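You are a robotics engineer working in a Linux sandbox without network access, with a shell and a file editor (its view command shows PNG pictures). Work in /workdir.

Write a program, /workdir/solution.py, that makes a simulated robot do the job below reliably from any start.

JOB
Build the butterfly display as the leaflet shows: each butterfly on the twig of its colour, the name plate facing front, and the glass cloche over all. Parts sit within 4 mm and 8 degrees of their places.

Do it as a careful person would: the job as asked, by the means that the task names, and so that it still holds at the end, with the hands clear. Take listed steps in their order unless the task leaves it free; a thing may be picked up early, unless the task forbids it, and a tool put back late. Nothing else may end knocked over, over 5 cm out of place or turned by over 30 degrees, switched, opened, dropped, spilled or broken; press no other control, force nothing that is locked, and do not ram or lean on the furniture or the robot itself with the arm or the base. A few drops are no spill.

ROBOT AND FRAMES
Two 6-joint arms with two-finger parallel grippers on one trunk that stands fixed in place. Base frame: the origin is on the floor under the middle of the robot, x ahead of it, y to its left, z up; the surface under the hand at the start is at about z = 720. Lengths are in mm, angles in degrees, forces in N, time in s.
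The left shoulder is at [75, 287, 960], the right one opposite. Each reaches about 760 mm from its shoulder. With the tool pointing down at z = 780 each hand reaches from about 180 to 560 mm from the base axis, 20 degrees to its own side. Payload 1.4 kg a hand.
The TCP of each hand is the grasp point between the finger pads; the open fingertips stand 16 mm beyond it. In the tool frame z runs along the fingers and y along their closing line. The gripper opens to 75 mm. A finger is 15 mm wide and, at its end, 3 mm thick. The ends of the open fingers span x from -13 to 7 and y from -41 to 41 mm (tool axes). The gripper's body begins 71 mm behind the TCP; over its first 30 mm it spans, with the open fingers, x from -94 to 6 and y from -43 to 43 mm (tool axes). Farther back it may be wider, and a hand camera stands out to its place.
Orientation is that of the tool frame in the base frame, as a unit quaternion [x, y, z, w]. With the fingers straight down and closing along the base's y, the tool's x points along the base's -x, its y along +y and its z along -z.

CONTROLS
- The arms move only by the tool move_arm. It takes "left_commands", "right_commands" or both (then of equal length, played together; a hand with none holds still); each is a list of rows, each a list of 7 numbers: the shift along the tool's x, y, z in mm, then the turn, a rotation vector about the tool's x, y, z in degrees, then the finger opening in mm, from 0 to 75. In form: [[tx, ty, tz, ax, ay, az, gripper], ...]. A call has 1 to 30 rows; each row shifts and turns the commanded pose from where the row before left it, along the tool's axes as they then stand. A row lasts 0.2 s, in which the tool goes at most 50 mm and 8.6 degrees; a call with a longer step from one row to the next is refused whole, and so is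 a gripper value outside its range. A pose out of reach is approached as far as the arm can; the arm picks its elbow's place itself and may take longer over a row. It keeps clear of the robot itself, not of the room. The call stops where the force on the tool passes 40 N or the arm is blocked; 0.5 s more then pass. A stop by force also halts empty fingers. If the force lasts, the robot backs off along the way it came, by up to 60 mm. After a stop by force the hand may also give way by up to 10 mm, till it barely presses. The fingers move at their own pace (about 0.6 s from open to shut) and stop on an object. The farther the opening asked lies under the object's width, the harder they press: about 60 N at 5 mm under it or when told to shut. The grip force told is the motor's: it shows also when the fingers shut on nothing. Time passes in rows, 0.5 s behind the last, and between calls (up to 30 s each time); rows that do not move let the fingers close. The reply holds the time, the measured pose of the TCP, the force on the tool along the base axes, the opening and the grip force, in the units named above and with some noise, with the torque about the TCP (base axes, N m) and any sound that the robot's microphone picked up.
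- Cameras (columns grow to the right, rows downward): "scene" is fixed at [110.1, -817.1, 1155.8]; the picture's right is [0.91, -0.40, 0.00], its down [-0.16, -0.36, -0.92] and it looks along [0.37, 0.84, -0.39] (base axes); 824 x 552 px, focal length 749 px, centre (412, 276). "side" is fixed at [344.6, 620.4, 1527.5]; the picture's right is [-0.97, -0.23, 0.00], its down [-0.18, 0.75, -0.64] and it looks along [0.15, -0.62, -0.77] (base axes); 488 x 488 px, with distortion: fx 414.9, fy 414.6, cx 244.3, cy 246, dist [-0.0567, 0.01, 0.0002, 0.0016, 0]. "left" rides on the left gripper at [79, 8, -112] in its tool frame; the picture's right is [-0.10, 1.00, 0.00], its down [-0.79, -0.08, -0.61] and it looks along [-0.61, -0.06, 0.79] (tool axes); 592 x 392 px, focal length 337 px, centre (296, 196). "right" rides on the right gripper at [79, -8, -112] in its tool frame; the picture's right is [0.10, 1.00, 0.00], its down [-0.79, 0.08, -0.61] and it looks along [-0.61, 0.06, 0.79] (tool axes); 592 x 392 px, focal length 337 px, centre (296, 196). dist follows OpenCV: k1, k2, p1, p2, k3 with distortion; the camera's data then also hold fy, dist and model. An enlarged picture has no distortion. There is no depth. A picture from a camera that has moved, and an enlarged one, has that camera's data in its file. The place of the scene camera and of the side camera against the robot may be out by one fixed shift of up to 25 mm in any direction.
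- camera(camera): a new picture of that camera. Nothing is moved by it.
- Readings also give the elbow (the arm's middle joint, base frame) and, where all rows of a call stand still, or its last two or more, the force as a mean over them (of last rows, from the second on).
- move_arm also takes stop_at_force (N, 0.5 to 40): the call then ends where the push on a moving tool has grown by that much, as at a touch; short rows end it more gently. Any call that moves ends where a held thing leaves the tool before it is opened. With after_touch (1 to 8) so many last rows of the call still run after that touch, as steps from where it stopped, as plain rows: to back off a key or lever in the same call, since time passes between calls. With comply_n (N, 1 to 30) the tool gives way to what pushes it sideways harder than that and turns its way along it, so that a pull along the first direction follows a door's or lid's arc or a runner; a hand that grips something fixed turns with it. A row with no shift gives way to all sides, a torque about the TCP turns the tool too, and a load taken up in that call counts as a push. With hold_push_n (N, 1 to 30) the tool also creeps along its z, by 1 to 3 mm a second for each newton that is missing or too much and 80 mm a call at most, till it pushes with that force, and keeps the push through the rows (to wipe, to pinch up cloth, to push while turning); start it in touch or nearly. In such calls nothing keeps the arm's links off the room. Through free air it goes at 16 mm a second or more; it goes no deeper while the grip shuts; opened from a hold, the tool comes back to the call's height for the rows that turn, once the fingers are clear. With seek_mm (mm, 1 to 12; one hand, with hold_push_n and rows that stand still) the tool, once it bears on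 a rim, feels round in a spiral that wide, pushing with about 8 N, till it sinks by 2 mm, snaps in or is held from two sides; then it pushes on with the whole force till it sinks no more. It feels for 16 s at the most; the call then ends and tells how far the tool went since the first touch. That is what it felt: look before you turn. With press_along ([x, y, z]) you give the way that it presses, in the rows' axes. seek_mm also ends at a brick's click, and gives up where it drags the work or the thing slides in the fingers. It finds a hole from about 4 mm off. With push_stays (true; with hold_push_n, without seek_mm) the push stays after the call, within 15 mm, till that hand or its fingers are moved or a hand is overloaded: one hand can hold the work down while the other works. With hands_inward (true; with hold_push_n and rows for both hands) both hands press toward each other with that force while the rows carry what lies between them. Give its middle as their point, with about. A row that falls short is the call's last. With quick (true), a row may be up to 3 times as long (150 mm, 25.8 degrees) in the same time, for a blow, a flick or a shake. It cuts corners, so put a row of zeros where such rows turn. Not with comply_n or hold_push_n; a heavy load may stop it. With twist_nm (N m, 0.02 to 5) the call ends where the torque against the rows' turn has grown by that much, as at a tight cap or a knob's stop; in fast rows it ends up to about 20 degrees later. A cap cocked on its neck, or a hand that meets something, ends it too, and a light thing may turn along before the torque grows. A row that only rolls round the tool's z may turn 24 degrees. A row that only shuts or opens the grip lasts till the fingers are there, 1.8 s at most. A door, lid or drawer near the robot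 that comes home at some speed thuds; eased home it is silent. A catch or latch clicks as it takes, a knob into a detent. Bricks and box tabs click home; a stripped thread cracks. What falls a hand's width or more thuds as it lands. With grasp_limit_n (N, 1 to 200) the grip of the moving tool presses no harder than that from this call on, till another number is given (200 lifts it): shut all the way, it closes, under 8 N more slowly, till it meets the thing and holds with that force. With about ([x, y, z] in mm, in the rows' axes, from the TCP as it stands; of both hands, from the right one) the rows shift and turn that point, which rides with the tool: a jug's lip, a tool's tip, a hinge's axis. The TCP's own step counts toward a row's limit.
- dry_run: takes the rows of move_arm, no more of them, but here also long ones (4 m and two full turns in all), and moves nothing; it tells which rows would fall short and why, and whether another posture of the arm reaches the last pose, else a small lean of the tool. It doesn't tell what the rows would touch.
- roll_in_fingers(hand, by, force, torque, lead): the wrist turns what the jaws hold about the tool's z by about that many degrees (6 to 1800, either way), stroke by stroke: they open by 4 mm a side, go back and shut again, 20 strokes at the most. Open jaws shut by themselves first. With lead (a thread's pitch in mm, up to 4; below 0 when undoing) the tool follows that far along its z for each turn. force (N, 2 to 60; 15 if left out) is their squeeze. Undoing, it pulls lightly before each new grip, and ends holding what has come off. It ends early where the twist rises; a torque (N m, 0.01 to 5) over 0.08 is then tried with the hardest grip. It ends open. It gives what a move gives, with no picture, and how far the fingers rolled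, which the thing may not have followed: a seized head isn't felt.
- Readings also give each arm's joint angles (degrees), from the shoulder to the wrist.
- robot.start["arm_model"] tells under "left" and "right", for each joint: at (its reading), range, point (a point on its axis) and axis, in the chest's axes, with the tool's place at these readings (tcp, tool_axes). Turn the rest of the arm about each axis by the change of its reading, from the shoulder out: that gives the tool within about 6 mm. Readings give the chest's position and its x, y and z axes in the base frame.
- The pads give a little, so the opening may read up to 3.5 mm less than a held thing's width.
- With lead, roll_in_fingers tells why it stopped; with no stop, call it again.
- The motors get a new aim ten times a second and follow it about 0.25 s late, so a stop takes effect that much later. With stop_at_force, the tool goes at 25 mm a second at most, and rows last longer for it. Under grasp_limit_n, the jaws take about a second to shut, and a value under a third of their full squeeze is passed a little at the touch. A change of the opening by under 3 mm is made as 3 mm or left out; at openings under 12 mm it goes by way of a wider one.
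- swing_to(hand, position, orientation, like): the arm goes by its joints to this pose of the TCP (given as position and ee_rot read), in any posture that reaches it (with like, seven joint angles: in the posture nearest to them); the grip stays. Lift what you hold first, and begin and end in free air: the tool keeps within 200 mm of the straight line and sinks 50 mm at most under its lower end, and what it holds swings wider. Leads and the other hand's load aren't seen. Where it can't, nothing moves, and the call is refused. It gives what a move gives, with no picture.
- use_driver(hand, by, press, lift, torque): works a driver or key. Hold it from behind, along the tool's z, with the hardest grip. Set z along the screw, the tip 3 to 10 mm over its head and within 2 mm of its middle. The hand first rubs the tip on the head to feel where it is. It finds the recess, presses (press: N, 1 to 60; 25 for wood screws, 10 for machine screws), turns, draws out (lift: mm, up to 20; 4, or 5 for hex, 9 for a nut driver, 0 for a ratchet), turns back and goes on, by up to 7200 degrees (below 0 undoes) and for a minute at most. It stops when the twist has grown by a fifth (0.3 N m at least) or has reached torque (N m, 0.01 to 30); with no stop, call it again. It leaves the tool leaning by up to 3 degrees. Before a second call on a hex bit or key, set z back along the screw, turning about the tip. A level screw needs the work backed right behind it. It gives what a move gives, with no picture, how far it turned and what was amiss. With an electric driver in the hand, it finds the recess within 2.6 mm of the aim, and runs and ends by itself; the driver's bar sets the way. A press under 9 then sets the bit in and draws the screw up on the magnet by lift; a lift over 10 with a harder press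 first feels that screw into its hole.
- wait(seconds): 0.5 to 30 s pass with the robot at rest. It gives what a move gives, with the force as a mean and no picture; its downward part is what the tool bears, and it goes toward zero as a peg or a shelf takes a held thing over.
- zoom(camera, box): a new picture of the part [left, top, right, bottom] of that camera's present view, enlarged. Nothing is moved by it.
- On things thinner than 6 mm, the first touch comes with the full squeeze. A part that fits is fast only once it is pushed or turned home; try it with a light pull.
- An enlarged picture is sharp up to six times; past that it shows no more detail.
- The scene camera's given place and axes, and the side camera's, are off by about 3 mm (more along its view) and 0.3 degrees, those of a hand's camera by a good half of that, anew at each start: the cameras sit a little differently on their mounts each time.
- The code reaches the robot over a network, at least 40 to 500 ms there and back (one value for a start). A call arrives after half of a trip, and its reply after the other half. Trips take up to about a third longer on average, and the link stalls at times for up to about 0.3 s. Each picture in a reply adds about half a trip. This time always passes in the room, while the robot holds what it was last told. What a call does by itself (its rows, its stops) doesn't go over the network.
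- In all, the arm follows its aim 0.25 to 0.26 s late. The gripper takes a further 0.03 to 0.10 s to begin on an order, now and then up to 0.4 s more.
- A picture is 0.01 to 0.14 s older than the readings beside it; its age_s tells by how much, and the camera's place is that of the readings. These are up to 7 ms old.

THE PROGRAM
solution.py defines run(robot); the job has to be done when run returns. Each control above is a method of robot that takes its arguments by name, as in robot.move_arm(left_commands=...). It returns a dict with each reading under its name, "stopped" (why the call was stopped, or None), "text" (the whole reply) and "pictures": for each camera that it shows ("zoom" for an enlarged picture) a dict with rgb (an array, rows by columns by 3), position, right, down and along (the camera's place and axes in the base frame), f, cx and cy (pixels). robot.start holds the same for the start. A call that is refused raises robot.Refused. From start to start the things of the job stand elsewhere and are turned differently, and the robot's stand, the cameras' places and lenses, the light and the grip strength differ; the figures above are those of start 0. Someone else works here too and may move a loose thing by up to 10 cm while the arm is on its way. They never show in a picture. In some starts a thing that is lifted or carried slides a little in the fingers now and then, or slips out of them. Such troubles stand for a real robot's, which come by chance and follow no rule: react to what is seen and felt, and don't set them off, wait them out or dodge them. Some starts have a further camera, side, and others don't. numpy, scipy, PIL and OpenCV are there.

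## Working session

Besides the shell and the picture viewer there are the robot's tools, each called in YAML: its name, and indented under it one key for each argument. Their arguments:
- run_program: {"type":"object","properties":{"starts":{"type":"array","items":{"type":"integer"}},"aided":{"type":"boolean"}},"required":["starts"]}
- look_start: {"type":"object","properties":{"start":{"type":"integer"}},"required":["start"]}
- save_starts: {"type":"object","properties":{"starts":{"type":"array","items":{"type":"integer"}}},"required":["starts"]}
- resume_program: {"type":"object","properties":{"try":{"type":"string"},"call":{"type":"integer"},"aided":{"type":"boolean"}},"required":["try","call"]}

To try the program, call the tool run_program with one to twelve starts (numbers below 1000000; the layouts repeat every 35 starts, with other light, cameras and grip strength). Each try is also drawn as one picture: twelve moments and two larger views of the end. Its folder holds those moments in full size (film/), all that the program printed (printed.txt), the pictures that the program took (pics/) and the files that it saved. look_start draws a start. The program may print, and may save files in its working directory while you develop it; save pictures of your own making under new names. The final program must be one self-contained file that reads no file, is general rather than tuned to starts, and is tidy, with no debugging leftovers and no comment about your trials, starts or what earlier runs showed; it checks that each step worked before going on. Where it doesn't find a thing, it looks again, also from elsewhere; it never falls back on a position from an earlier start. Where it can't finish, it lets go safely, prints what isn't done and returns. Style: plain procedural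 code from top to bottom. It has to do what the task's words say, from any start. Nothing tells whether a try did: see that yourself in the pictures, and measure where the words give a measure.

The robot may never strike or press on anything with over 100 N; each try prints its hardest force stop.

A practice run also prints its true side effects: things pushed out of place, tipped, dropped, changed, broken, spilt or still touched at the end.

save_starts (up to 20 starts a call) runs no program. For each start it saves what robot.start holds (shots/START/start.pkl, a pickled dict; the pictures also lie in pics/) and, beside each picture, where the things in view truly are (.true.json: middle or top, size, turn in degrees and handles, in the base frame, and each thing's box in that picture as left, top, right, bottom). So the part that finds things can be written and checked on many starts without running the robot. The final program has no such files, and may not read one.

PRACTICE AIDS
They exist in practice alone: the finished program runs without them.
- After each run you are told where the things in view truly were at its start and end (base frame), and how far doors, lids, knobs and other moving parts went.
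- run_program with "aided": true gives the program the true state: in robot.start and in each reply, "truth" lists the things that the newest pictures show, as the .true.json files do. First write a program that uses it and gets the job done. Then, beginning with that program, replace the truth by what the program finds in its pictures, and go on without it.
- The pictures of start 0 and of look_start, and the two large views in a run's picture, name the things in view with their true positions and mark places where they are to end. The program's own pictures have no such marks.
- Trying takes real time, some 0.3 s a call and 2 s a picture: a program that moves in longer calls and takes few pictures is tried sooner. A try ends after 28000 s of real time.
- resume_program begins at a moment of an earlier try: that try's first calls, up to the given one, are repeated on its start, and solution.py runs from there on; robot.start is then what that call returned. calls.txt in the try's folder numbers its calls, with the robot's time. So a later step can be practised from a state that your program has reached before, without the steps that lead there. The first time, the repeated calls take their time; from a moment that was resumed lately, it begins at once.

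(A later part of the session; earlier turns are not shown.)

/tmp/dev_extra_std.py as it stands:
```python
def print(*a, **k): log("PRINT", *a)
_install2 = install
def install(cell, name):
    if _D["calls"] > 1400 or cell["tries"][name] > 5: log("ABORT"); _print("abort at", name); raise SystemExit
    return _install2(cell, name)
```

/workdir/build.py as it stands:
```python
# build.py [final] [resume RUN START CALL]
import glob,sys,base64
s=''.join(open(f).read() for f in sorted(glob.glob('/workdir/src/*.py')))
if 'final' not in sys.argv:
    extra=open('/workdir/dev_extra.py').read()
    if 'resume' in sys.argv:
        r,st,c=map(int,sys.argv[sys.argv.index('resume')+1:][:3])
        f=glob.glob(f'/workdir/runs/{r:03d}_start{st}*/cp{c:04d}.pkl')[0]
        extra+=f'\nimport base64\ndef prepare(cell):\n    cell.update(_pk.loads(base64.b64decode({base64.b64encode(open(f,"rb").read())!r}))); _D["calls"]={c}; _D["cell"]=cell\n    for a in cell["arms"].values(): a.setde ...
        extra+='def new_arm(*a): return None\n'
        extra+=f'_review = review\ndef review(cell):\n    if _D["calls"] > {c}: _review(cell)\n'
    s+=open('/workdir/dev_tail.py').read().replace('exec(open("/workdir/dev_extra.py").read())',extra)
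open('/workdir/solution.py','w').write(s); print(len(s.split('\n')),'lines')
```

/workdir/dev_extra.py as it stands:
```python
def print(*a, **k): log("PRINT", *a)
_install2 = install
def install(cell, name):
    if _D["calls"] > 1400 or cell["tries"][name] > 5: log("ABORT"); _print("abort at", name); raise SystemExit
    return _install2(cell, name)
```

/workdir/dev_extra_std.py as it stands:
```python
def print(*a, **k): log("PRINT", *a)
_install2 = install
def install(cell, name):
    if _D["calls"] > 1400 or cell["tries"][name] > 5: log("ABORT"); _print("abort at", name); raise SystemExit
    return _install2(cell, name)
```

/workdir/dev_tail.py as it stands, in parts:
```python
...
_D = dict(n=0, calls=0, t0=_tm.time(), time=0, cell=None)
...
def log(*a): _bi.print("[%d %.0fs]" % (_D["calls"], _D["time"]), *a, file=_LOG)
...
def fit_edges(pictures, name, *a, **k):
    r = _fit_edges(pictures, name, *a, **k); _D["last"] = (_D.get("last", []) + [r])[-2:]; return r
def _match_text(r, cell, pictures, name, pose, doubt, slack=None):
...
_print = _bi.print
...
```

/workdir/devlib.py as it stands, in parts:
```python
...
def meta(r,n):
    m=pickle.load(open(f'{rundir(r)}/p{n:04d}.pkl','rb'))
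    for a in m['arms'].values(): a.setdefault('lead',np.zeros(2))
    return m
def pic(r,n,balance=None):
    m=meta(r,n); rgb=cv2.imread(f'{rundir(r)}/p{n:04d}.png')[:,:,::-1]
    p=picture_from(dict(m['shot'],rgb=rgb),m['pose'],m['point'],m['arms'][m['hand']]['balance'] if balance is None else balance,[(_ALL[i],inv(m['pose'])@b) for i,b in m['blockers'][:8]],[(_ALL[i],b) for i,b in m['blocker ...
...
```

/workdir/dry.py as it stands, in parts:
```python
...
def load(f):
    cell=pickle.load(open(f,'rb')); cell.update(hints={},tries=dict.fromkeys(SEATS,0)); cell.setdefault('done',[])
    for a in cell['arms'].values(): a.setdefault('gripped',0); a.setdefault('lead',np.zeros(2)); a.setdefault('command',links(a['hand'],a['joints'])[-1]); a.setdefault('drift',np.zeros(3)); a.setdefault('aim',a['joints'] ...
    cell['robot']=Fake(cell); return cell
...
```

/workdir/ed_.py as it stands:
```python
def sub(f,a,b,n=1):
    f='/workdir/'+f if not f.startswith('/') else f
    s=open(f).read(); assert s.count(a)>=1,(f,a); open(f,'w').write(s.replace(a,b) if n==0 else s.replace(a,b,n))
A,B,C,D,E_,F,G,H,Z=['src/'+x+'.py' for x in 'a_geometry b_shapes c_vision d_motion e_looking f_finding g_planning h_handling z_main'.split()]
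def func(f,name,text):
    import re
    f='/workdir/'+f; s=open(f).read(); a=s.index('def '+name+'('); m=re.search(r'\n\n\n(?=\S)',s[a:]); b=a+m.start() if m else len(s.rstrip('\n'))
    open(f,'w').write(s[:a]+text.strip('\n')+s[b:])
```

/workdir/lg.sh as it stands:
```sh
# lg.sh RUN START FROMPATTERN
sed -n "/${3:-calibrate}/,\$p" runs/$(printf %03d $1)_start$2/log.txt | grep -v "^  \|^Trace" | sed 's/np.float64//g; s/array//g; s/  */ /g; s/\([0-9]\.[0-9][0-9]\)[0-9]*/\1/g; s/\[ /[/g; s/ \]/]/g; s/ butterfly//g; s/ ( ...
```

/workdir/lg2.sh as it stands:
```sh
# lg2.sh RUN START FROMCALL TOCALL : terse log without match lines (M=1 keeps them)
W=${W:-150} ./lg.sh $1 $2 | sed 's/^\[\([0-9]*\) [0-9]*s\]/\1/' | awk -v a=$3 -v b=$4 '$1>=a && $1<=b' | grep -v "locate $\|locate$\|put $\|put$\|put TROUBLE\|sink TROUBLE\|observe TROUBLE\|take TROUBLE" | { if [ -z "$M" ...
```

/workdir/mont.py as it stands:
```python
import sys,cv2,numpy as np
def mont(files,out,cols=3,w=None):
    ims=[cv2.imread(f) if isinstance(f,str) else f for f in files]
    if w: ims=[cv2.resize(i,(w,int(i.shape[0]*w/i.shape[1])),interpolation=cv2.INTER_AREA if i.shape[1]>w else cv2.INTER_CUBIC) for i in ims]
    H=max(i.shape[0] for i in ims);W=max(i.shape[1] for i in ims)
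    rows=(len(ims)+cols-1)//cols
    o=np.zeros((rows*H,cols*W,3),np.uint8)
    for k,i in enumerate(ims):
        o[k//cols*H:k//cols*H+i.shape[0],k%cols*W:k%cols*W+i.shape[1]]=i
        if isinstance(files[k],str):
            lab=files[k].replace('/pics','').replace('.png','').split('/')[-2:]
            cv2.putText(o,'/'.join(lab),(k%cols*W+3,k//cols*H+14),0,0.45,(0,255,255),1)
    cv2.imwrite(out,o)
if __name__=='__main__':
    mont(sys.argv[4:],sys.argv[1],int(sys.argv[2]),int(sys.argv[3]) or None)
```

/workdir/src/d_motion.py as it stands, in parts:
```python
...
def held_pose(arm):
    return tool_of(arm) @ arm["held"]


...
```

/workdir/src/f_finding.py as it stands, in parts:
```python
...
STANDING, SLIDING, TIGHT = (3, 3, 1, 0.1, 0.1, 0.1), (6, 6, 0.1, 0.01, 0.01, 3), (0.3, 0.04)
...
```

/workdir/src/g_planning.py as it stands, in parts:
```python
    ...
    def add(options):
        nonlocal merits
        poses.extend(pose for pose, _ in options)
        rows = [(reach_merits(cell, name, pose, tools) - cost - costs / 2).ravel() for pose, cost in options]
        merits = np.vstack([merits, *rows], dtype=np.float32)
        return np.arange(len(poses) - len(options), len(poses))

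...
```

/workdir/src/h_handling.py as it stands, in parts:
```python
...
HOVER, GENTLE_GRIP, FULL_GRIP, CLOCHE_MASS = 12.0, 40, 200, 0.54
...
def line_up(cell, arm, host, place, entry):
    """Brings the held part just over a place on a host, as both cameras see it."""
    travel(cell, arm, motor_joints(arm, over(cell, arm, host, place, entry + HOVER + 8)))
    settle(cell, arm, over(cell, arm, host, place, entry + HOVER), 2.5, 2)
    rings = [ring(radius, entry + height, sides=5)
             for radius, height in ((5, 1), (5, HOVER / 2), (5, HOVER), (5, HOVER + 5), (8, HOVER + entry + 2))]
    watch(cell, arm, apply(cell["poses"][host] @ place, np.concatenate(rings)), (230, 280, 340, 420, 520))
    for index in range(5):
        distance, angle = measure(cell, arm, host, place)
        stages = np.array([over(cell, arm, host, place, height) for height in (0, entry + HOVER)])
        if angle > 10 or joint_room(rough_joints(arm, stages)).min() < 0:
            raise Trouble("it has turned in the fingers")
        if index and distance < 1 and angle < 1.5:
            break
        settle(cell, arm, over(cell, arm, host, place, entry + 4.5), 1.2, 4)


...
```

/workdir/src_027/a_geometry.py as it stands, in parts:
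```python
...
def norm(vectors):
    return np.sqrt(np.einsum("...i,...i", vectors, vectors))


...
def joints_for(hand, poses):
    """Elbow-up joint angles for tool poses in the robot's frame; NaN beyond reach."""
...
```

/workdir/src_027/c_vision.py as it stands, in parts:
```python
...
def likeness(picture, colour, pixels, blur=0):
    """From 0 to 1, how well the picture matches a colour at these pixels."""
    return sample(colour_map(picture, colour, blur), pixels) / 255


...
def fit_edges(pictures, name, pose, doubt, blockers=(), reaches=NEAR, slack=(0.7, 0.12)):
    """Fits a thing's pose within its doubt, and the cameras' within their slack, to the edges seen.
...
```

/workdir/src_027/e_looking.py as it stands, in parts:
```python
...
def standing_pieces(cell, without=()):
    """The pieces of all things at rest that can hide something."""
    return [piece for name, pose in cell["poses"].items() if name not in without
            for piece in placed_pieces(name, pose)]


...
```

```bash
cd /workdir && export OMP_NUM_THREADS=1; W=600 C=3 python3 sh.py 27 45 f48 215 f68; cat src/c_vision.py
```

```text
# ------------------------------------------------------------------ vision

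# hue, half width of hue, least and most saturation, least and most brightness
COLOURS = {
    "moss": (76, 18, 0.40, 0.85, 0.15, 0.9), "green": (115, 22, 0.45, 1, 0.15, 1),
    "teal": (175, 20, 0.40, 1, 0.12, 1), "blue": (227, 16, 0.50, 1, 0.15, 1),
    "purple": (273, 18, 0.38, 1, 0.12, 1), "pink": (340, 14, 0.25, 0.62, 0.3, 1),
    "red": (4, 10, 0.64, 1, 0.15, 1), "orange": (25, 7, 0.74, 1, 0.33, 1),
    "yellow": (47, 8, 0.62, 1, 0.25, 1), "gold": (40, 6, 0.6, 0.9, 0.2, 0.85),
    "olive": (42, 10, 0.45, 0.8, 0.12, 0.6), "brown": (24, 5, 0.53, 0.88, 0.08, 0.48),
    "bark": (27, 7, 0.33, 0.62, 0.1, 0.55), "twig": (27, 7, 0.33, 0.62, 0.1, 0.55),
    "wood": (31, 6, 0.38, 0.7, 0.25, 1), "white": (30, 180, 0, 0.17, 0.35, 1),
    "stem": (35, 25, 0.08, 0.42, 0.2, 1), "pin": (30, 180, 0, 0.4, 0.1, 1),
    "shell": (43, 6, 0.62, 0.9, 0.25, 1), "mahogany": (16, 8, 0.4, 0.85, 0.08, 0.6),
    "wing": (30, 180, 0, 0.45, 0, 0.5), "scales": (23, 6, 0.4, 0.9, 0.03, 0.72),
    "black": (30, 180, 0, 1, 0, 0.2), "finger": (30, 180, 0, 0.35, 0, 0.35),
}
MOSS_RGB, DIMMEST = np.array([0.37, 0.42, 0.215]), 0.04
# how far from the expected outline edges are sought, round by round
NEAR, FAR = (2.5, 1.5, 0.8, 0.6), (8, 6, 4, 2.5, 1.5, 0.8)


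def picture_from(shot, pose, point, balance, fingers, other_arm):
    """A picture with its camera's pose, its pixels per mm at a point and what blocks its view.

    The fingers' pieces are placed in the camera's frame, the other arm's in the table frame.
    """
    rgb = cv2.GaussianBlur(shot["rgb"].astype(np.float32), (0, 0), 0.8) * np.float32(balance / 255)
    return dict(log=np.log(rgb + DIMMEST), pose=pose, f=shot["f"], centre=np.array([shot["cx"], shot["cy"]]) - 0.5,
                scale=shot["f"] / norm(point - pose[:3, 3]), fingers=fingers, other_arm=other_arm, maps={})


def project(picture, points):
    local = (points - picture["pose"][:3, 3]) @ picture["pose"][:3, :3]
    return local[..., :2] / np.maximum(local[..., 2:], 1) * picture["f"] + picture["centre"]


def rays(picture, pixels):
    flat = (np.asarray(pixels) - picture["centre"]) / picture["f"]
    return unit(np.c_[flat, np.ones(len(flat))] @ picture["pose"][:3, :3].T)


def inside(picture, pixels, border=2):
    size = np.array(picture["log"].shape[1::-1])
    return ((pixels > border) & (pixels < size - 1 - border)).all(axis=-1)


def sample(image, pixels):
    """The image's values at an array of rows by columns of pixel positions."""
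    return cv2.remap(image, pixels.astype(np.float32), None, cv2.INTER_LINEAR,
                     borderMode=cv2.BORDER_REPLICATE)


def brush(picture, size):
    """A round kernel about size mm across."""
    return cv2.getStructuringElement(cv2.MORPH_ELLIPSE, (int(size * picture["scale"] / 2) * 2 + 3,) * 2)


def rim_lines(picture):
    """Thin lines that are greener than what lies beside them, as the edge of the glass is."""
    green = cv2.GaussianBlur(picture["log"][..., 1] - picture["log"][..., 0], (0, 0), 0.8)
    return np.tanh(np.maximum(cv2.morphologyEx(green, cv2.MORPH_TOPHAT, brush(picture, 7)) - 0.025, 0) / 0.08)


def mottled(picture, image):
    """The broad and mottled patches of an image, with their gaps and their deep shadows filled."""
    shade, size = np.uint8(np.clip(picture["log"][..., 0] * 70 + 230, 0, 255)), len(brush(picture, 4))
    mottle = cv2.blur(np.float32(cv2.absdiff(shade, cv2.medianBlur(shade, size)).clip(0, 6)), (size, size))
    warmth = cv2.blur(picture["log"][..., 0] - picture["log"][..., 2], brush(picture, 1.5).shape)
    shadows = np.clip((90 - np.float32(shade)) / 20, 0, 1) * np.clip(warmth / 0.06 - 1, 0, 1)
    image = cv2.morphologyEx(np.maximum(image, shadows), cv2.MORPH_CLOSE, brush(picture, 0.6))
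    image *= np.clip(mottle - 1.3, 0, 1)
    return cv2.morphologyEx(image, cv2.MORPH_OPEN, brush(picture, 3))


def colour_map(picture, colour, blur=0):
    """For each pixel, from 0 to 255, how well it matches a colour; the latest maps are kept."""
    maps = picture["maps"]
    if (colour, blur) in maps:
        image = maps.pop((colour, blur))
    elif blur:
        image = cv2.blur(colour_map(picture, colour), (2 * blur + 1, 2 * blur + 1))
    elif colour == "rim":
        image = np.uint8(255 * rim_lines(picture))
    else:
        hue, saturation, value = cv2.split(cv2.cvtColor(np.exp(picture["log"]) - DIMMEST, cv2.COLOR_RGB2HSV))
        middle, width, pale, deep, dark, bright = COLOURS[colour]
        misses = [(np.abs(wrap(hue - middle)) - width) / (0.5 * width), (pale - saturation) / 0.08,
                  (saturation - deep) / 0.08, (dark - value) / 0.07, (np.minimum(value, 1) - bright) / 0.12]
        image = np.clip(1 - np.max(misses, axis=0), 0, 1)
        image = np.uint8(255 * (mottled(picture, image) if colour == "scales" else image))
    if len(maps) > 18:
        del maps[next(iter(maps))]
    maps[colour, blur] = image
    return image


def likeness(picture, colour, pixels, blur=0):
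    """From 0 to 1, how well the picture matches a colour at these pixels."""
    return sample(colour_map(picture, colour, blur), pixels) / 255


def patch_likeness(picture, colour, points, size):
    """From 0 to 1, how well the picture matches a colour over squares, size mm across, round these points."""
    sums = cv2.integral(colour_map(picture, colour), sdepth=cv2.CV_64F)
    halves = size / 2 * picture["f"] / norm(points - picture["pose"][:3, 3])
    signs = np.array([(1, 1), (-1, -1), (1, -1), (-1, 1)])
    corners = sample(sums, project(picture, points) + 0.5 + signs[:, None] * halves[:, None])
    return signs.prod(axis=1) @ corners / (255 * 4 * halves ** 2)


def hidden(eye, points, blockers):
    """Which points cannot be seen from the eye because of (piece, pose) blockers."""
    blocked = np.zeros(len(points), bool)
    balls = np.array([pose @ piece["middle"] for piece, pose in blockers]).reshape(-1, 4)[:, :3] - eye
    sizes = np.array([piece["size"] for piece, _ in blockers])
    along = unit(points - eye) @ balls.T
    crossed = (norm(balls) ** 2 - along ** 2 < sizes ** 2) & (along - sizes < norm(points - eye)[:, None])
    for index in np.flatnonzero(crossed.any(axis=0)):
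        (piece, pose), near = blockers[index], np.flatnonzero(crossed[:, index] & ~blocked)
        normals = piece["planes"][:, :3] @ pose[:3, :3].T
        offsets = piece["planes"][:, 3] + 0.25 - normals @ pose[:3, 3]
        start, end = points[near] @ normals.T + offsets, normals @ eye + offsets
        share = start / (start - end + 1e-9)
        enters = np.where(start > 0, np.where(end > 0, 2, share), 0).max(axis=1)
        leaves = np.where((start <= 0) & (end > 0), share, 1).min(axis=1)
        blocked[near] = enters < leaves
    return blocked


def unseen(picture, points, blockers):
    """Which points lie behind the blockers or the robot's hands in a picture."""
    fingers = [(piece, picture["pose"] @ place) for piece, place in picture["fingers"]]
    return hidden(picture["pose"][:3, 3], points, [*blockers, *fingers, *picture["other_arm"]])


def outline(picture, name, pose, blockers):
    """The visible silhouette samples of a shape's pieces: place, tangent, outward, piece."""
    model, eye = SHAPES[name], picture["pose"][:3, 3]
    edges, owners = model["edges"], model["edges_owner"]
    view = apply(inv(pose), eye) - edges[:, :3]
    first, second = np.sum(edges[:, 6:9] * view, axis=1), np.sum(edges[:, 9:] * view, axis=1)
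    edge_on = (model["colours"][owners] == "wing") & (np.abs(unit(view)[:, 0]) < 0.035)
    keep = np.flatnonzero((first * second < 0) & np.isfinite(model["rough"][owners]) & ~edge_on)
    keep = keep[inside(picture, project(picture, apply(pose, edges[keep, :3])))]
    keep = keep[~unseen(picture, apply(pose, edges[keep, :3]), placed_pieces(name, pose) + blockers)]
    outward = edges[keep, 6:9] * np.abs(second[keep, None]) + edges[keep, 9:] * np.abs(first[keep, None])
    return edges[keep, :3], edges[keep, 3:6], unit(outward), owners[keep]


def find_edges(picture, points, tangents, outward, colours, reach):
    """Searches across each silhouette sample, reach mm each way, for the edge in the picture.

    Gives the normals of the planes through the eye and those edges, and their strengths.
    """
    eye, pixels = picture["pose"][:3, 3], project(picture, points)
    across = np.cross(tangents, points - eye)
    across = unit(across * np.sign(np.sum(across * outward, axis=1))[:, None])
    normals = unit(project(picture, points + 0.05 * across) - pixels)
    spans = np.clip(reach * picture["f"] / norm(points - eye), 2, 40)[:, None]
    steps = np.arange(-int(spans.max()) - 4, int(spans.max()) + 5)
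    line = pixels[:, None] + steps[:, None] * normals[:, None]
    profile = sample(picture["log"], line)
    change = profile[:, 4:-2] - profile[:, 2:-4]
    grey = change.mean(axis=2)
    contrast = np.hypot(grey, 1.5 * norm(change - grey[..., None]))
    strength = np.zeros_like(contrast)
    for colour in set(colours):
        rows = colours == colour
        if colour == "hole":
            contrast[rows] = np.maximum(grey[rows], 0)
            match = 1.0
        elif colour == "rim":
            contrast[rows] = likeness(picture, colour, line[rows], 1)[:, 3:-3] / 3
            match = 1.0
        elif colour == "knob":
            contrast[rows] = 2 * np.maximum(change[rows, :, 0] - change[rows, :, 1], 0)
            match = 1.0
        elif colour == "scales":
            like = likeness(picture, colour, line[rows], int(picture["scale"] / 2) + 1)
            contrast[rows] = np.maximum(like[:, :-6] - like[:, 6:], 0) ** 2
            match = 1.0
        else:
            like = likeness(picture, colour, line[rows])
            match = (0.2 + 0.8 * np.maximum(like[:, :-6], like[:, 1:-5])) * (1 - 0.6 * like[:, 6:])
        strength[rows] = match * contrast[rows] / (contrast[rows] + 0.15)
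    before, at, after = contrast[:, :-2], contrast[:, 1:-1], contrast[:, 2:]
    strength = strength[:, 1:-1] * ((at >= before) & (at > after))
    strength *= np.abs(steps[4:-4]) <= spans
    best = np.arange(len(points)), (strength * (1 - 0.4 * (steps[4:-4] / spans) ** 2)).argmax(axis=1)
    fine = (before - after)[best] / np.minimum(2 * (before - 2 * at + after)[best], -1e-6)
    found = pixels + (steps[4:-4][best[1]] + np.clip(fine, -0.5, 0.5))[:, None] * normals
    planes = unit(np.cross(rays(picture, found), tangents))
    return planes, strength[best] * inside(picture, found)


def moved(pose, step, centre):
    """The pose shifted and turned about a centre; step holds mm and degrees, table axes."""
    rotation = turn(step[..., 3:])
    return frame(rotation, centre - (rotation @ centre[..., None])[..., 0] + step[..., :3]) @ pose


def fit_edges(pictures, name, pose, doubt, blockers=(), reaches=NEAR, slack=(0.7, 0.12)):
    """Fits a thing's pose within its doubt, and the cameras' within their slack, to the edges seen.

    Doubt and slack are in mm and degrees. Gives the pose, the share of its outline
    that was found, the pictures with their new camera poses and the information matrix.
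    """
    model, views = SHAPES[name], [dict(picture) for picture in pictures]
    prior = np.concatenate([np.repeat(each, 6 // len(each)) for each in [doubt] + [slack] * len(views)]) ** -2.0
    total = np.zeros(len(prior))
    for index, reach in enumerate(reaches):
        if index % 2 == 0:
            outlines = [outline(view, name, pose, list(blockers)) for view in views]
        found = {}
        for k, (view, (points, tangents, outward, owners)) in enumerate(zip(views, outlines), 1):
            if len(points) > 3:
                planes, strength = find_edges(view, apply(pose, points), tangents @ pose[:3, :3].T,
                                              outward @ pose[:3, :3].T, model["colours"][owners],
                                              reach + model["rough"][owners])
                found[k] = points, planes @ view["pose"][:3, :3], strength, owners
        for _ in range(3):
            centres = [apply(pose, model["middle"])] + [view["pose"][:3, 3] for view in views]
            matrix, vector, (good, count) = np.diag(prior), prior * total, np.zeros((2, len(views)))
            for k, (points, planes, strength, owners) in found.items():
                points, planes = apply(pose, points), planes @ views[k - 1]["pose"][:3, :3].T
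                misses = np.sum(planes * (points - centres[k]), axis=1)
                grain = 0.2 + model["rough"][owners] + 0.5 * norm(centres[0] - centres[k]) / views[k - 1]["f"]
                weights = strength / (1 + (misses / np.maximum(0.3 * reach, 0.6 * grain)) ** 2) / grain ** 2
                slopes = np.zeros((len(points), len(prior)))
                for mover, sign in ((0, 1), (k, -1)):
                    slopes[:, 6 * mover:6 * mover + 6] = sign * np.c_[
                        planes, np.radians(np.cross(points - centres[mover], planes))]
                matrix, vector = matrix + slopes.T * weights @ slopes, vector + slopes.T @ (weights * misses)
                good[k - 1], count[k - 1] = np.sum((strength > 0.15) & (np.abs(misses) < 1.5 * grain)), len(points)
            steps = -np.linalg.solve(matrix, vector).reshape(-1, 6)
            total += steps.ravel()
            pose = moved(pose, steps[0], centres[0])
            for view, step, centre in zip(views, steps[1:], centres[1:]):
                view["pose"] = moved(view["pose"], step, centre)
    return dict(pose=pose, pictures=views, information=matrix, support=good.sum() / (count.sum() + 10),
                found=good, sought=count)


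RANDOM = np.random.default_rng(0)
UNTELLING = (None, "hole", "pin", "twig", "wing", "knob")
FAINT = ("stem", "wood", "olive", "black")


def telling_spots(name):
    """Skin samples, about as many of each piece with a telling colour: place, normal, weight.

    An ornament also has spots round its body, which count against that colour.
    """
    model, chosen = SHAPES[name], []
    for index, piece in enumerate(model["pieces"]):
        if piece["colour"] not in UNTELLING:
            own = RANDOM.permutation(np.flatnonzero(model["skin_owner"] == index))
            chosen += list(own[:100 if index == 0 else 25 if piece["colour"] in FAINT else 50])
    spots, colours = np.c_[model["skin"][chosen], np.ones(len(chosen))], model["colours"][model["skin_owner"][chosen]]
    halo = spots[:100 * (name in RINGS)] * (1, 1, 1, 1, 1, 1, -1)
    halo[:, :3] += 2.5 * halo[:, 3:6]
    return np.r_[spots, halo], np.r_[colours, colours[:len(halo)]]


SPOTS = {name: telling_spots(name) for name in SHAPES}
SPOTS["cloche"] = np.c_[ring(81.75, 0.5, sides=150), np.tile((0, 0, 1, 1), (150, 1))], np.full(150, "rim")


def spots_in_sight(picture, name, pose, blockers):
    """The spots that are in sight, and some beside the outline that count against a colour."""
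    (spots, colours), eye = SPOTS[name], picture["pose"][:3, 3]
    seen = ~unseen(picture, apply(pose, spots[:, :3]), placed_pieces(name, pose) + blockers) & (spots[:, 6] > 0)
    points, _, outward, owners = outline(picture, name, pose, blockers)
    shades, view = SHAPES[name]["colours"][owners], unit(apply(inv(pose), eye) - points)
    outward = unit(outward - view * np.sum(outward * view, axis=1)[:, None])
    halo = RANDOM.permutation(np.flatnonzero(~np.isin(shades, [*UNTELLING[1:], "rim"])))[:seen.sum() // 3]
    return (np.r_[spots[seen], np.c_[points + 2 * outward, outward, -np.ones(len(view))][halo]],
            np.r_[colours[seen], shades[halo]])


def colour_tallies(pictures, spot_sets, poses, blur):
    """For each colour and pose, how many spots agree with the pictures and how many are seen."""
    tallies, axes = {}, np.swapaxes(poses[:, :3, :3], 1, 2)
    for picture, (spots, colours) in zip(pictures, spot_sets):
        points = spots[:, :3] @ axes + poses[:, None, :3, 3]
        view, pixels = picture["pose"][:3, 3] - points, project(picture, points)
        facing = np.einsum("...i,...i", unit(view), spots[:, 3:6] @ axes)
        facing = np.where(spots[:, 6] > 0, 3 * facing, 2 - 5 * np.abs(facing))
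        weights = spots[:, 6] * np.clip(facing, 0, 1) * inside(picture, pixels)
        size = int(blur * picture["f"] / norm(picture["pose"][:3, 3] - poses[0, :3, 3]))
        for colour in set(colours):
            rows = colours == colour
            agreed = likeness(picture, colour, pixels[:, rows], size) * weights[:, rows]
            counts = np.array([agreed, np.maximum(weights[:, rows], 0)]).sum(axis=2)
            tallies[colour] = tallies.get(colour, 0) + counts
    return tallies


def colour_scores(pictures, spot_sets, poses, blur):
    """For each pose, up to 1, how well the colours in the pictures agree with the spots."""
    agreed, seen = sum(colour_tallies(pictures, spot_sets, poses, blur).values(), np.zeros((2, len(poses))))
    return agreed / (seen + 8)


def search(pictures, name, seeds, doubt, blockers=None, rounds=7, count=400):
    """Improves poses by trial: copies the best ones with ever smaller random changes.

    doubt gives the first changes in mm and degrees. With blockers the seeds lie
    close together, and only what is in sight at the first counts. Gives pose and score.
    """
    spot_sets = [SPOTS[name] if blockers is None else spots_in_sight(picture, name, seeds[0], blockers)
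                 for picture in pictures]
    poses, spread = np.asarray(seeds), np.repeat(doubt, 6 // len(doubt))
    middle = np.r_[SHAPES[name]["middle"], 1]
    for index in range(rounds + 1):
        scores = colour_scores(pictures, spot_sets, poses, 2.0 if index < 4 else 0.7)
        if blockers is not None:
            strays = np.c_[((poses - seeds[0]) @ middle)[:, :3], turn_of(poses @ inv(seeds[0]))]
            scores -= 0.006 * norm(strays / spread) ** 2
        best = poses[np.argsort(-scores)[:count // 16]]
        parents = best[RANDOM.integers(len(best), size=count)]
        steps = RANDOM.normal(size=(count, 6)) * spread * 0.7 ** index
        poses = np.concatenate([best, moved(parents, steps, (parents @ middle)[:, :3])])
    return best[0], scores.max()
```

View /workdir/v/a.png

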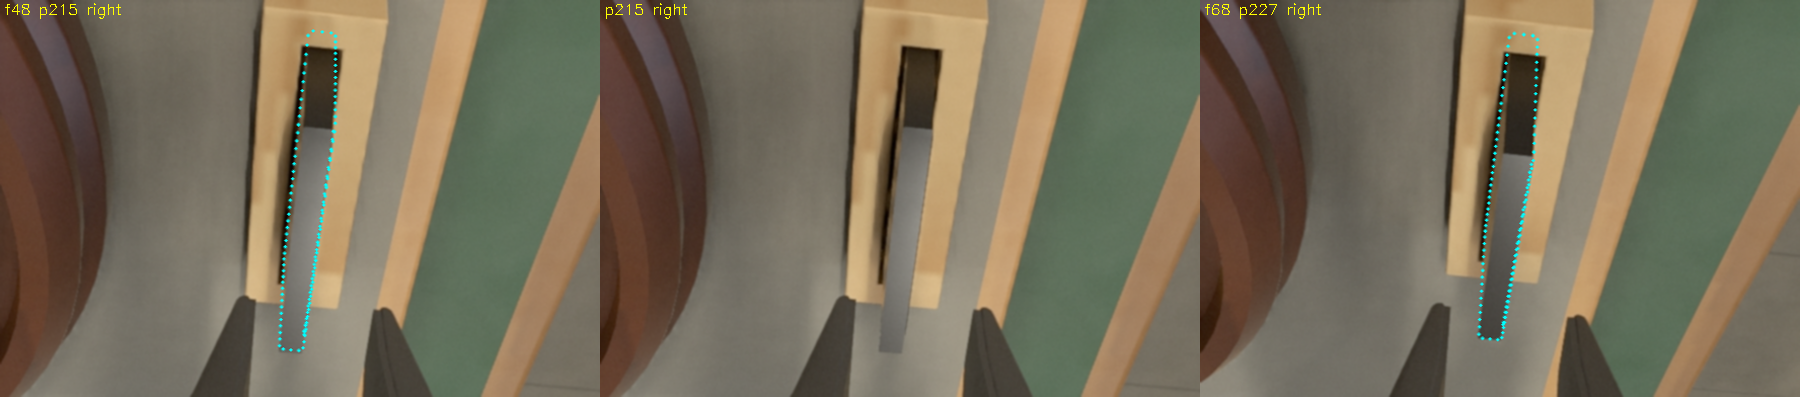

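```bash
cd /workdir && export OMP_NUM_THREADS=1; cat devlib.py; cat > plate.py <<'E'
exec(open('/workdir/devlib.py').read())
out=[]
for d in sorted(glob.glob('/workdir/runs/02[67]_start*')):
    r=(int(d.split('/')[-1][:3]),int(d.split('start')[-1]))
    L=pickle.load(open(d+'/log.pkl','rb')); seen=set(); row=[]
    for call,ns,things,cams in L['fits']:
        if things[0]['name']=='name plate' and tuple(ns) not in seen and len(row)<9:
            seen.add(tuple(ns)); m=meta(r,ns[-1]); cell=dict(poses=m['poses'],arms=m['arms'])
            ps=[dict(pic(r,n),pose=c) for n,c in zip(ns,cams)]
            f=fit_edges(ps,'name plate',things[0]['pose'],(2,2),standing_pieces(cell,['name plate']),slack=TIGHT)
            row.append('%d:%.2f/%.1f'%(len(ns),f['support'],norm(f['pose'][:3,3]-things[0]['pose'][:3,3])))
    print(r,*row)
E
python3 plate.py; cat > /tmp/e.py <<'E'
exec(open('/workdir/ed_.py').read())
sub(C,'''"finger": (30, 180, 0, 0.35, 0, 0.35),
''','''"finger": (30, 180, 0, 0.35, 0, 0.35),
    "sheen": (30, 180, 0, 0.12, 0, 0.6),
''')
sub(C,'''            like = likeness(picture, colour, line[rows])
''','''            like = likeness(picture, colour, line[rows])
            like = np.maximum(like, 0.4 * likeness(picture, "sheen", line[rows])) if colour == "black" else like
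''')
E
python3 /tmp/e.py; python3 plate.py
```

```text
# development helpers on top of the production modules
import glob,pickle,time,sys,os
sys.path.insert(0,'/workdir')
for f in sorted(glob.glob('/workdir/src/*.py')): exec(compile(open(f).read(),f,'exec'))
from mont import mont
np.set_printoptions(precision=2,suppress=True,linewidth=170)
def draw(picture,bodies,blockers=(),scale=1,cam=None,crop=None):
    p=dict(picture); p['pose']=picture['pose'] if cam is None else cam
    I=np.clip(np.maximum(np.exp(p['log'])-.04,0)[:,:,::-1]**.75*255,0,255).astype('u1'); I=cv2.resize(I,None,fx=scale,fy=scale,interpolation=cv2.INTER_CUBIC)
    for b in bodies:
        oth=[x for o in bodies if o is not b for x in placed_pieces(o['name'],o['pose'])]
        X=outline(p,b['name'],b['pose'],oth+list(blockers))[0]
        for u in (project(p,apply(b['pose'],X))+.5)*scale-.5: cv2.circle(I,tuple((u*4).astype(int)),4,(255,255,0),-1,cv2.LINE_AA,2)
    return I
def old(run):
    import meas
    out={}
    for n,p in meas.loadc(run).items():
        if p['cam'] not in HANDS: continue
        w=p['last'][p['cam']+'_width']
        out[n]=lambda p=p,w=w:picture_from(dict(p,rgb=meas.img(p)),p['T'],np.ones(3),[(a,p['tool'][p['cam']]@b) for a,b in hand_pieces(w)[:8]])
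    return out
def show(pose): return np.r_[pose[:3,3],turn_of(pose)]
_ALL=[*FINGERS[-1],*FINGERS[1],*PALM,*ARM_PIECES.values()]
def rundir(r): return glob.glob(f'/workdir/runs/{r:03d}_*')[0] if isinstance(r,int) else f'/workdir/runs/{r[0]:03d}_start{r[1]}'
def numbers(r): return sorted(int(f[-8:-4]) for f in glob.glob(rundir(r)+'/p[0-9]*.pkl'))
def meta(r,n):
    m=pickle.load(open(f'{rundir(r)}/p{n:04d}.pkl','rb'))
    for a in m['arms'].values(): a.setdefault('lead',np.zeros(2))
    return m
def pic(r,n,balance=None):
    m=meta(r,n); rgb=cv2.imread(f'{rundir(r)}/p{n:04d}.png')[:,:,::-1]
    p=picture_from(dict(m['shot'],rgb=rgb),m['pose'],m['point'],m['arms'][m['hand']]['balance'] if balance is None else balance,[(_ALL[i],inv(m['pose'])@b) for i,b in m['blockers'][:8]],[(_ALL[i],b) for i,b in m['blockers'][8:]]); p.update(n=n,hand=m['hand']); return p
def true_base(s):
    import json
    b=[x for x in json.load(open(glob.glob(f'/workdir/shots/{s}/pics/*scene.true.json')[0]))['things'] if 'base' in x['name']][0]
    return shift(*b['centre'][:2],765)@spin(2,b['yaw']+90)
(26, 14) 2:0.87/0.0 1:0.72/1.2 1:0.81/0.6 2:0.83/0.7 2:0.86/0.1 2:0.89/0.1 2:0.85/0.4 2:0.84/0.0 2:0.82/1.0
(26, 22) 2:0.95/0.1 1:0.70/1.3 1:0.66/0.9 2:0.85/0.9 2:0.85/0.1 2:0.87/0.0 2:0.83/0.1 2:0.87/0.0 2:0.81/0.0
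(26, 24) 2:0.92/0.3 1:0.69/0.8 1:0.79/1.1 2:0.77/1.4 2:0.83/0.1 2:0.86/0.2 2:0.82/0.0 2:0.87/0.1 2:0.85/0.1
(26, 37) 2:0.88/0.2 1:0.78/1.3 1:0.79/1.2 2:0.80/0.1 2:0.79/0.2 2:0.83/0.1 2:0.79/0.8 2:0.77/0.1 2:0.83/0.0
(26, 50) 2:0.66/0.2 1:0.78/1.7 1:0.83/2.1 2:0.83/0.1 2:0.86/0.9 2:0.85/0.1 2:0.87/0.3 2:0.59/0.1 4:0.94/0.1
(26, 53) 2:0.89/0.1 1:0.87/1.2 1:0.89/1.6 2:0.71/0.8 2:0.68/0.0 2:0.78/0.2 2:0.83/0.2 2:0.85/0.2 2:0.61/0.2
(27, 36) 2:0.94/0.4 1:0.84/3.1 1:0.72/0.8 2:0.87/0.3 2:0.90/0.1 2:0.88/0.1 2:0.87/0.1 2:0.83/0.0 4:0.93/0.1
(27, 40) 2:0.94/0.3 1:0.55/1.4 1:0.64/1.5 2:0.85/0.1 2:0.86/0.2 2:0.85/0.1 2:0.84/0.1 2:0.69/0.0 4:0.91/0.1
(27, 41) 2:0.92/0.2 1:0.91/0.2 1:0.88/0.2 2:0.80/0.2 2:0.80/0.1 2:0.81/0.0 2:0.79/0.1 2:0.81/0.1 2:0.83/0.0
(27, 43) 2:0.94/0.0 1:0.85/1.0 1:0.81/0.8 2:0.84/1.0 2:0.88/0.1 2:0.87/0.1 2:0.86/0.1 2:0.84/0.1 2:0.85/0.0
(27, 45) 2:0.88/0.2 1:0.26/1.7 2:0.90/0.1 1:0.22/1.7 2:0.89/0.0 1:0.63/1.4 1:0.86/1.6 2:0.81/0.3 2:0.84/0.3
(27, 47) 2:0.94/0.1 1:0.93/0.3 1:0.89/0.2 2:0.79/0.1 2:0.89/0.1 2:0.79/0.1 2:0.80/0.1 2:0.85/0.1 4:0.95/0.2
(26, 14) 2:0.87/0.0 1:0.76/1.2 1:0.81/0.6 2:0.84/0.7 2:0.86/0.1 2:0.89/0.1 2:0.83/0.4 2:0.84/0.0 2:0.82/1.0
(26, 22) 2:0.95/0.1 1:0.72/1.2 1:0.66/0.9 2:0.85/0.9 2:0.85/0.1 2:0.87/0.0 2:0.83/0.1 2:0.87/0.0 2:0.87/0.0
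(26, 24) 2:0.92/0.2 1:0.71/0.8 1:0.79/1.1 2:0.78/1.4 2:0.84/0.2 2:0.85/0.2 2:0.82/0.0 2:0.87/0.1 2:0.85/0.1
(26, 37) 2:0.88/0.2 1:0.78/1.3 1:0.79/1.2 2:0.80/0.1 2:0.79/0.2 2:0.84/0.1 2:0.79/0.8 2:0.77/0.1 2:0.86/0.0
(26, 50) 2:0.67/0.2 1:0.78/1.7 1:0.83/2.1 2:0.82/0.1 2:0.86/0.9 2:0.85/0.1 2:0.87/0.3 2:0.73/0.1 4:0.94/0.1
(26, 53) 2:0.89/0.1 1:0.87/1.2 1:0.89/1.6 2:0.69/0.7 2:0.69/0.0 2:0.78/0.2 2:0.83/0.2 2:0.85/0.2 2:0.70/0.2
(27, 36) 2:0.94/0.4 1:0.84/3.1 1:0.72/0.8 2:0.87/0.3 2:0.90/0.1 2:0.88/0.1 2:0.87/0.1 2:0.87/0.0 4:0.93/0.1
(27, 40) 2:0.94/0.3 1:0.73/2.0 1:0.72/1.5 2:0.85/0.1 2:0.87/0.2 2:0.84/0.1 2:0.84/0.1 2:0.77/0.1 4:0.91/0.1
(27, 41) 2:0.92/0.1 1:0.91/0.2 1:0.88/0.2 2:0.80/0.2 2:0.80/0.1 2:0.81/0.0 2:0.79/0.1 2:0.81/0.1 2:0.83/0.0
(27, 43) 2:0.94/0.0 1:0.85/1.0 1:0.81/0.8 2:0.82/1.3 2:0.87/0.1 2:0.87/0.1 2:0.86/0.1 2:0.84/0.1 2:0.88/0.0
(27, 45) 2:0.88/0.1 1:0.63/1.7 2:0.90/0.0 1:0.64/1.7 2:0.89/0.0 1:0.70/1.4 1:0.86/1.6 2:0.81/0.3 2:0.84/0.3
(27, 47) 2:0.94/0.1 1:0.93/0.3 1:0.89/0.2 2:0.79/0.1 2:0.89/0.1 2:0.80/0.1 2:0.81/0.1 2:0.84/0.1 4:0.95/0.2
```

```bash
cd /workdir && export OMP_NUM_THREADS=1; W=170 ./lg2.sh 27 41 685 732 | cut -c1-130; W=170 ./lg2.sh 27 45 555 640 | grep -v "^[0-9]* #" | cut -c1-130
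```

```text
685 #230 upper branch s0.85 tilt 0.9 yaw -1.2
685 is_seated yellow True [-0.2 0.2 0.3 1.9 -1.2 2.1]
685 ===== purple
689 is_seated purple False [-17.9 -187.2 -123.6 -0.9 -0.3 1.]
689 plan purple merit -31 right [0 -1 20] y79 p35
693 is_seated purple False [-17.9 -185. -124.7 -0.9 -0.1 1.4]
700 take width 10.3
705 #235 upper branch s0.87 tilt 0.2 yaw -1.1
705 fit_held #236 s0.91 d[0.3 -1.8 2.1 -0.2 -1.1 0.1]
705 off [-3.9 -2.3 26. 0.5 -0.9 0.2]
711 #237 upper branch s0.87 tilt 0.2 yaw -1.2
711 fit_held #238 s0.90 d[-1.1 -0.3 -0.3 0. -0.1 0.]
711 off [-0.7 0.2 15.7 0. -0.2 -0.2]
711 PRINT purple: it has turned in the fingers; trying again
712 plan purple merit -39 right [5 0 18] y79 p35 STOP [-95. -380. -31. 0. 0. -20.]
717 #239 tray s0.86 tilt 0.0 yaw 0.0
717 fit_held #240 s0.86 d[0.7 -0.6 0.1 -0.3 0.1 -0.1]
717 off [5.3 -0.3 25.6 -0.3 -0.1 0.3]
720 #241 tray s0.89 tilt 0.0 yaw 0.0
720 fit_held #242 s0.83 d[-0. -0.3 0.1 0.4 0.2 0.]
720 off [-0.8 -0.8 16.3 0.1 0.5 -0.1]
725 #243 tray s0.88 tilt 0.0 yaw 0.0
725 fit_held #244 s0.78 d[0.6 -0.4 -0.1 -0.7 -1. 0.]
725 off [0.5 -0.1 7.1 -0.5 -0.7 -0.3]
728 #245 tray s0.89 tilt 0.0 yaw 0.0
728 fit_held #246 s0.85 d[0.5 -0.7 0.2 -1.1 -0.9 -0.]
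728 off [0.4 -0.3 1.4 -0.9 -0.4 -0.3]
728 sink [-0.1 0.3 1.3]
731 ===== purple
559 is_seated upper branch True [0.7 0.5 0.1 -0.7 1.2 0.6]
559 ===== pink
564 is_seated pink False [-119. -264.9 -102.2 -0.8 1.3 0.3]
564 plan pink merit -21 right [0 -1 20] y79 p35
568 is_seated pink False [-119.3 -263.9 -102.6 -0.8 1. 0.2]
574 take width 10.5
580 fit_held #199 s0.77 d[0.5 0.1 2. 3.9 -1.4 -0.1]
580 off [0.4 -2.3 26.8 4.4 -2.3 -0.5]
580 PRINT pink: it has turned in the fingers; trying again
581 plan pink merit -43 right [1 2 17] y79 p31 STOP [55. -290. -31. 0. 0. -20.]
586 fit_held #201 s0.76 d[0.4 -0.3 -0.1 -0.3 -0.3 0.]
586 off [1. 1.3 24.7 -0.1 -0.2 0.2]
591 fit_held #203 s0.74 d[0.1 -0.3 0.2 -0.1 0.1 0.]
591 off [0.2 0.8 16.9 -0.2 -0.1 0.4]
595 fit_held #205 s0.74 d[0. -0.1 0. -0.2 0. -0.]
595 off [-0.2 0.2 6.2 -0.6 -0.1 0.4]
598 fit_held #207 s0.77 d[0.2 0.3 -0.3 -0.8 -0.2 0.1]
598 off [0.4 0.1 1.1 -1.1 -0.4 0.4]
598 sink [0.1 -0.3 1.3]
601 ===== pink
605 is_seated pink False [31.4 -323.9 -106.1 0.5 -1.4 -16.4]
605 plan pink merit -20 right [0 -2 19] y79 p50
611 is_seated pink False [32.1 -322.1 -106.4 0.3 -1.5 -16.2]
620 take width 10.5
626 fit_held #212 s0.82 d[-0.9 -1.7 0.2 -0.2 -1. 0.]
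626 off [-4.4 -2.4 24. -0.4 -0.6 0.4]
632 fit_held #214 s0.80 d[-0. 0.3 0. 0. 0.1 0.]
632 off [1. -1.1 16.7 -0. 0.1 0.4]
639 fit_held #216 s0.80 d[-0.4 -0.5 -0.4 -0.4 0. 0.]
639 off [-0.1 -0.4 5.3 -0.1 0.1 0.2]
```

```bash
cd /workdir && export OMP_NUM_THREADS=1; cat > /tmp/e.py <<'E'
exec(open('/workdir/ed_.py').read())
sub(H,'''for height in (0, entry + HOVER)])''','''for height in (0, entry + 4.5)])''')
sub('dev_tail.py','''_D["last"] = (_D.get("last", []) + [r])[-2:]''','''_D["last"] = (_D.get("last", []) + [r])[-14:]''')
E
python3 /tmp/e.py; cat > dev_extra_drop.py <<'E'
def print(*a, **k): log("PRINT", *a)
_install2 = install
def install(cell, name):
    if _D["calls"] > 1700 or cell["tries"][name] > 7 or name == "cloche": log("ABORT"); _print("abort at", name); raise SystemExit
    return _install2(cell, name)
_send2 = send
_DR = dict(plan={}, count={}, rng=None)
def send(cell, arm, poses, *a, **k):
    name = arm["holds"]
    if _DR["rng"] is None: _DR["rng"] = np.random.default_rng(int(abs(arm["command"][:3, 3].sum()) * 10))
    if name and name != "cloche":
        if name not in _DR["plan"]: _DR["plan"][name] = _DR["rng"].choice([0, 1, 2, 3, 4], p=DROP_P)
        _DR["count"][name] = n = _DR["count"].get(name, 0) + 1
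        if n == _DR["plan"][name]:
            _send2(cell, arm, poses[:max(len(poses) // 2, 1)] if n == 3 else poses, *a, **k)
            arm["aim"] = joints_for(arm["hand"], arm["command"])
            log("DROP", name, "phase", n, held_pose(arm)[:3, 3].round())
            for opening in (arm["width"] + 12, 0.0):
                arm["opening"] = opening; _send2(cell, arm, [arm["command"]] * 3)
            return True
    return _send2(cell, arm, poses, *a, **k)
DROP_P = [0.65, 0.14, 0.14, 0.07, 0.0]
E
cp dev_extra_drop.py dev_extra.py; python3 build.py; cp dev_extra_std.py dev_extra.py; cat src/e_looking.py | sed -n '1,110p'
```

```text
2422 lines


# ----------------------------------------------------------------- looking

def photograph(cell, arm, point, radius):
    """A picture by this hand's camera, enlarged to a ball round a point."""
    local = apply(inv(tool_of(arm) @ arm["camera"]), point)
    half = np.clip(radius * arm["f"] / max(local[2], 1) / arm["size"][1], 1 / 12, 0.5) * arm["size"]
    middle = np.clip(arm["centre"] + arm["f"] * local[:2] / max(local[2], 1), half, arm["size"] - half)
    reply = cell["robot"].zoom(camera=arm["hand"], box=[*map(float, middle - half), *map(float, middle + half)])
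    shot = reply["pictures"]["zoom"]
    joints = joints_for(arm["hand"], camera_of(shot) @ inv(arm["lens"]))
    fingers = [(piece, inv(arm["camera"]) @ place) for piece, place in hand_pieces(arm["width"])[:8]]
    other = other_arm(cell, arm)
    picture = picture_from(shot, true_tool(arm, joints) @ arm["camera"], point, arm["balance"], fingers,
                           arm_pieces(other, other["joints"], other["width"]))
    return dict(picture, joints=joints, play=arm["play"])


def standing_pieces(cell, without=()):
    """The pieces of all things at rest that can hide something."""
    return [piece for name, pose in cell["poses"].items() if name not in without
            for piece in placed_pieces(name, pose)]


def viewpoints(arm, point, distances, pitches):
    """Reachable joint angles that show a point beyond the fingertips, with the camera's places."""
    yaw, pitch, distance = (grid.ravel() for grid in
                            np.meshgrid(np.arange(-120, 121, 12.0), pitches, distances))
    tools = pointing(yaw, pitch)
    cameras = tools @ arm["camera"]
    eyes = point - distance[:, None] * (cameras[:, :3, :3] @ unit(np.array([0, -0.3, 1])))
    tools[:, :3, 3] = eyes - cameras[:, :3, 3]
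    joints = rough_joints(arm, tools)
    reachable = joint_room(joints) > 4
    return joints[reachable], eyes[reachable]


def go_to_best(cell, arm, joints, costs, gap=25):
    """Travels to the cheapest of these postures that is clear; tells whether there was one.

    The hand rather keeps well away from the glass, which may have been moved.
    """
    other = other_arm(cell, arm)
    if "cloche" in cell["poses"]:
        tools = inv(cell["poses"]["cloche"]) @ true_tool(arm, joints)
        corners = HAND_CORNERS @ np.swapaxes(tools[:, :3, :3], 1, 2) + tools[:, None, :3, 3]
        inside_by = np.minimum(190 - norm(corners[..., :2]), 225 - corners[..., 2]).max(axis=1)
        costs = costs + np.interp(inside_by, (0, 10, 100), (0, 10, 30))
    cloud = obstacles(cell, arm, other_at=other["joints"] if other["holds"] else REST)
    clear = (goal for goal in joints[np.argsort(costs)] if clearance(carried_pieces(arm, goal), cloud, gap) >= gap)
    return any(try_travel(cell, arm, goal) for goal in itertools.islice(clear, 8))


def look_at(cell, arm, point, radius, count, distances, side=np.zeros(3)):
    """Pictures of a ball round a point, from directions that differ well and lie toward a side."""
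    pictures, other = [], other_arm(cell, arm)
    if norm(tool_of(other)[:2, 3] - point[:2]) < 300:
        stand_back(cell, other)
    joints, eyes = viewpoints(arm, point, distances, (-8, 4, 14, 24, 34))
    blind = hidden(point, eyes, [(piece, pose) for piece, pose in standing_pieces(cell)
                                 if depth_in(piece, apply(inv(pose), [point]))[0] < -3])
    for _ in range(count):
        costs = (np.abs(joints - arm["joints"]).max(axis=1) / 8 + norm(eyes - point) / 12 + 25 * blind
                 - 70 * np.minimum(unit(eyes - point) @ side, 0.6))
        for picture in pictures:
            apart = np.degrees(np.arccos(np.clip(unit(eyes - point) @ unit(picture["pose"][:3, 3] - point), -1, 1)))
            costs += np.maximum(40 - apart, 0) ** 2 / 20
        if not go_to_best(cell, arm, joints, costs):
            raise Trouble("the %s hand finds no place to look from" % arm["hand"])
        pictures.append(photograph(cell, arm, point, radius))
    return pictures


def blobs(picture, colour, least):
    """Rays to the patches of a colour, largest first, with their areas in square radians."""
    mask = (colour_map(picture, colour, 1) > 127).astype(np.uint8)
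    _, _, stats, middles = cv2.connectedComponentsWithStats(mask)
    areas = stats[1:, cv2.CC_STAT_AREA] / picture["f"] ** 2
    order = [index for index in np.argsort(-areas) if areas[index] > least]
    return rays(picture, middles[1:][order]), areas[order]


def sight_base(picture, guess, doubt):
    """The base's pose in one picture, with the weights of its six values; None if unsure."""
    for _ in range(3):
        pose = search([picture], "base", [guess], doubt, [])[0]
        turns = fit_edges([picture], "base", pose, (20, 10), reaches=(5, 4, 3, 2))["pose"] @ spin(2, np.arange(0, 360, 1.5))
        pose = turns[colour_scores([picture], [SPOTS["base"]], turns, 2).argmax()]
        fit = fit_edges([picture], "base", pose, (20, 10), reaches=(4, 3, 2.5, 1.5, 1, 0.7), slack=(0.4, 0.04))
        if fit["support"] > 0.72:
            return fit["pose"], np.linalg.cholesky(inv(inv(fit["information"])[:6, :6])).T
    return None


def find_base(cell):
    """Looks over the table for the moss and makes the base's frame the table frame."""
    for point, hand in itertools.product(((490, -50, 0), (430, 100, 0), (520, -200, 0)), HANDS[::-1]):
        arm, point = cell["arms"][hand], np.array(point, float)
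        joints, eyes = viewpoints(arm, point, (360, 390), (4, 16))
        travel(cell, arm, joints[np.abs(joints - REST).max(axis=1).argmin()])
        picture = photograph(cell, arm, point, 190)
        eye = picture["pose"][:3, 3]
        for ray in blobs(picture, "moss", 0.01)[0][:3]:
            middle = eye - ray * eye[2] / ray[2]
            sighting = sight_base(photograph(cell, arm, middle, 100), shift(middle), (12, 2))
            if sighting:
                base = shift(sighting[0][:2, 3].tolist() + [0]) @ spin(2, heading(sighting[0][:, 0]))
                for each in cell["arms"].values():
                    each["mount"] = inv(base) @ each["mount"]
```

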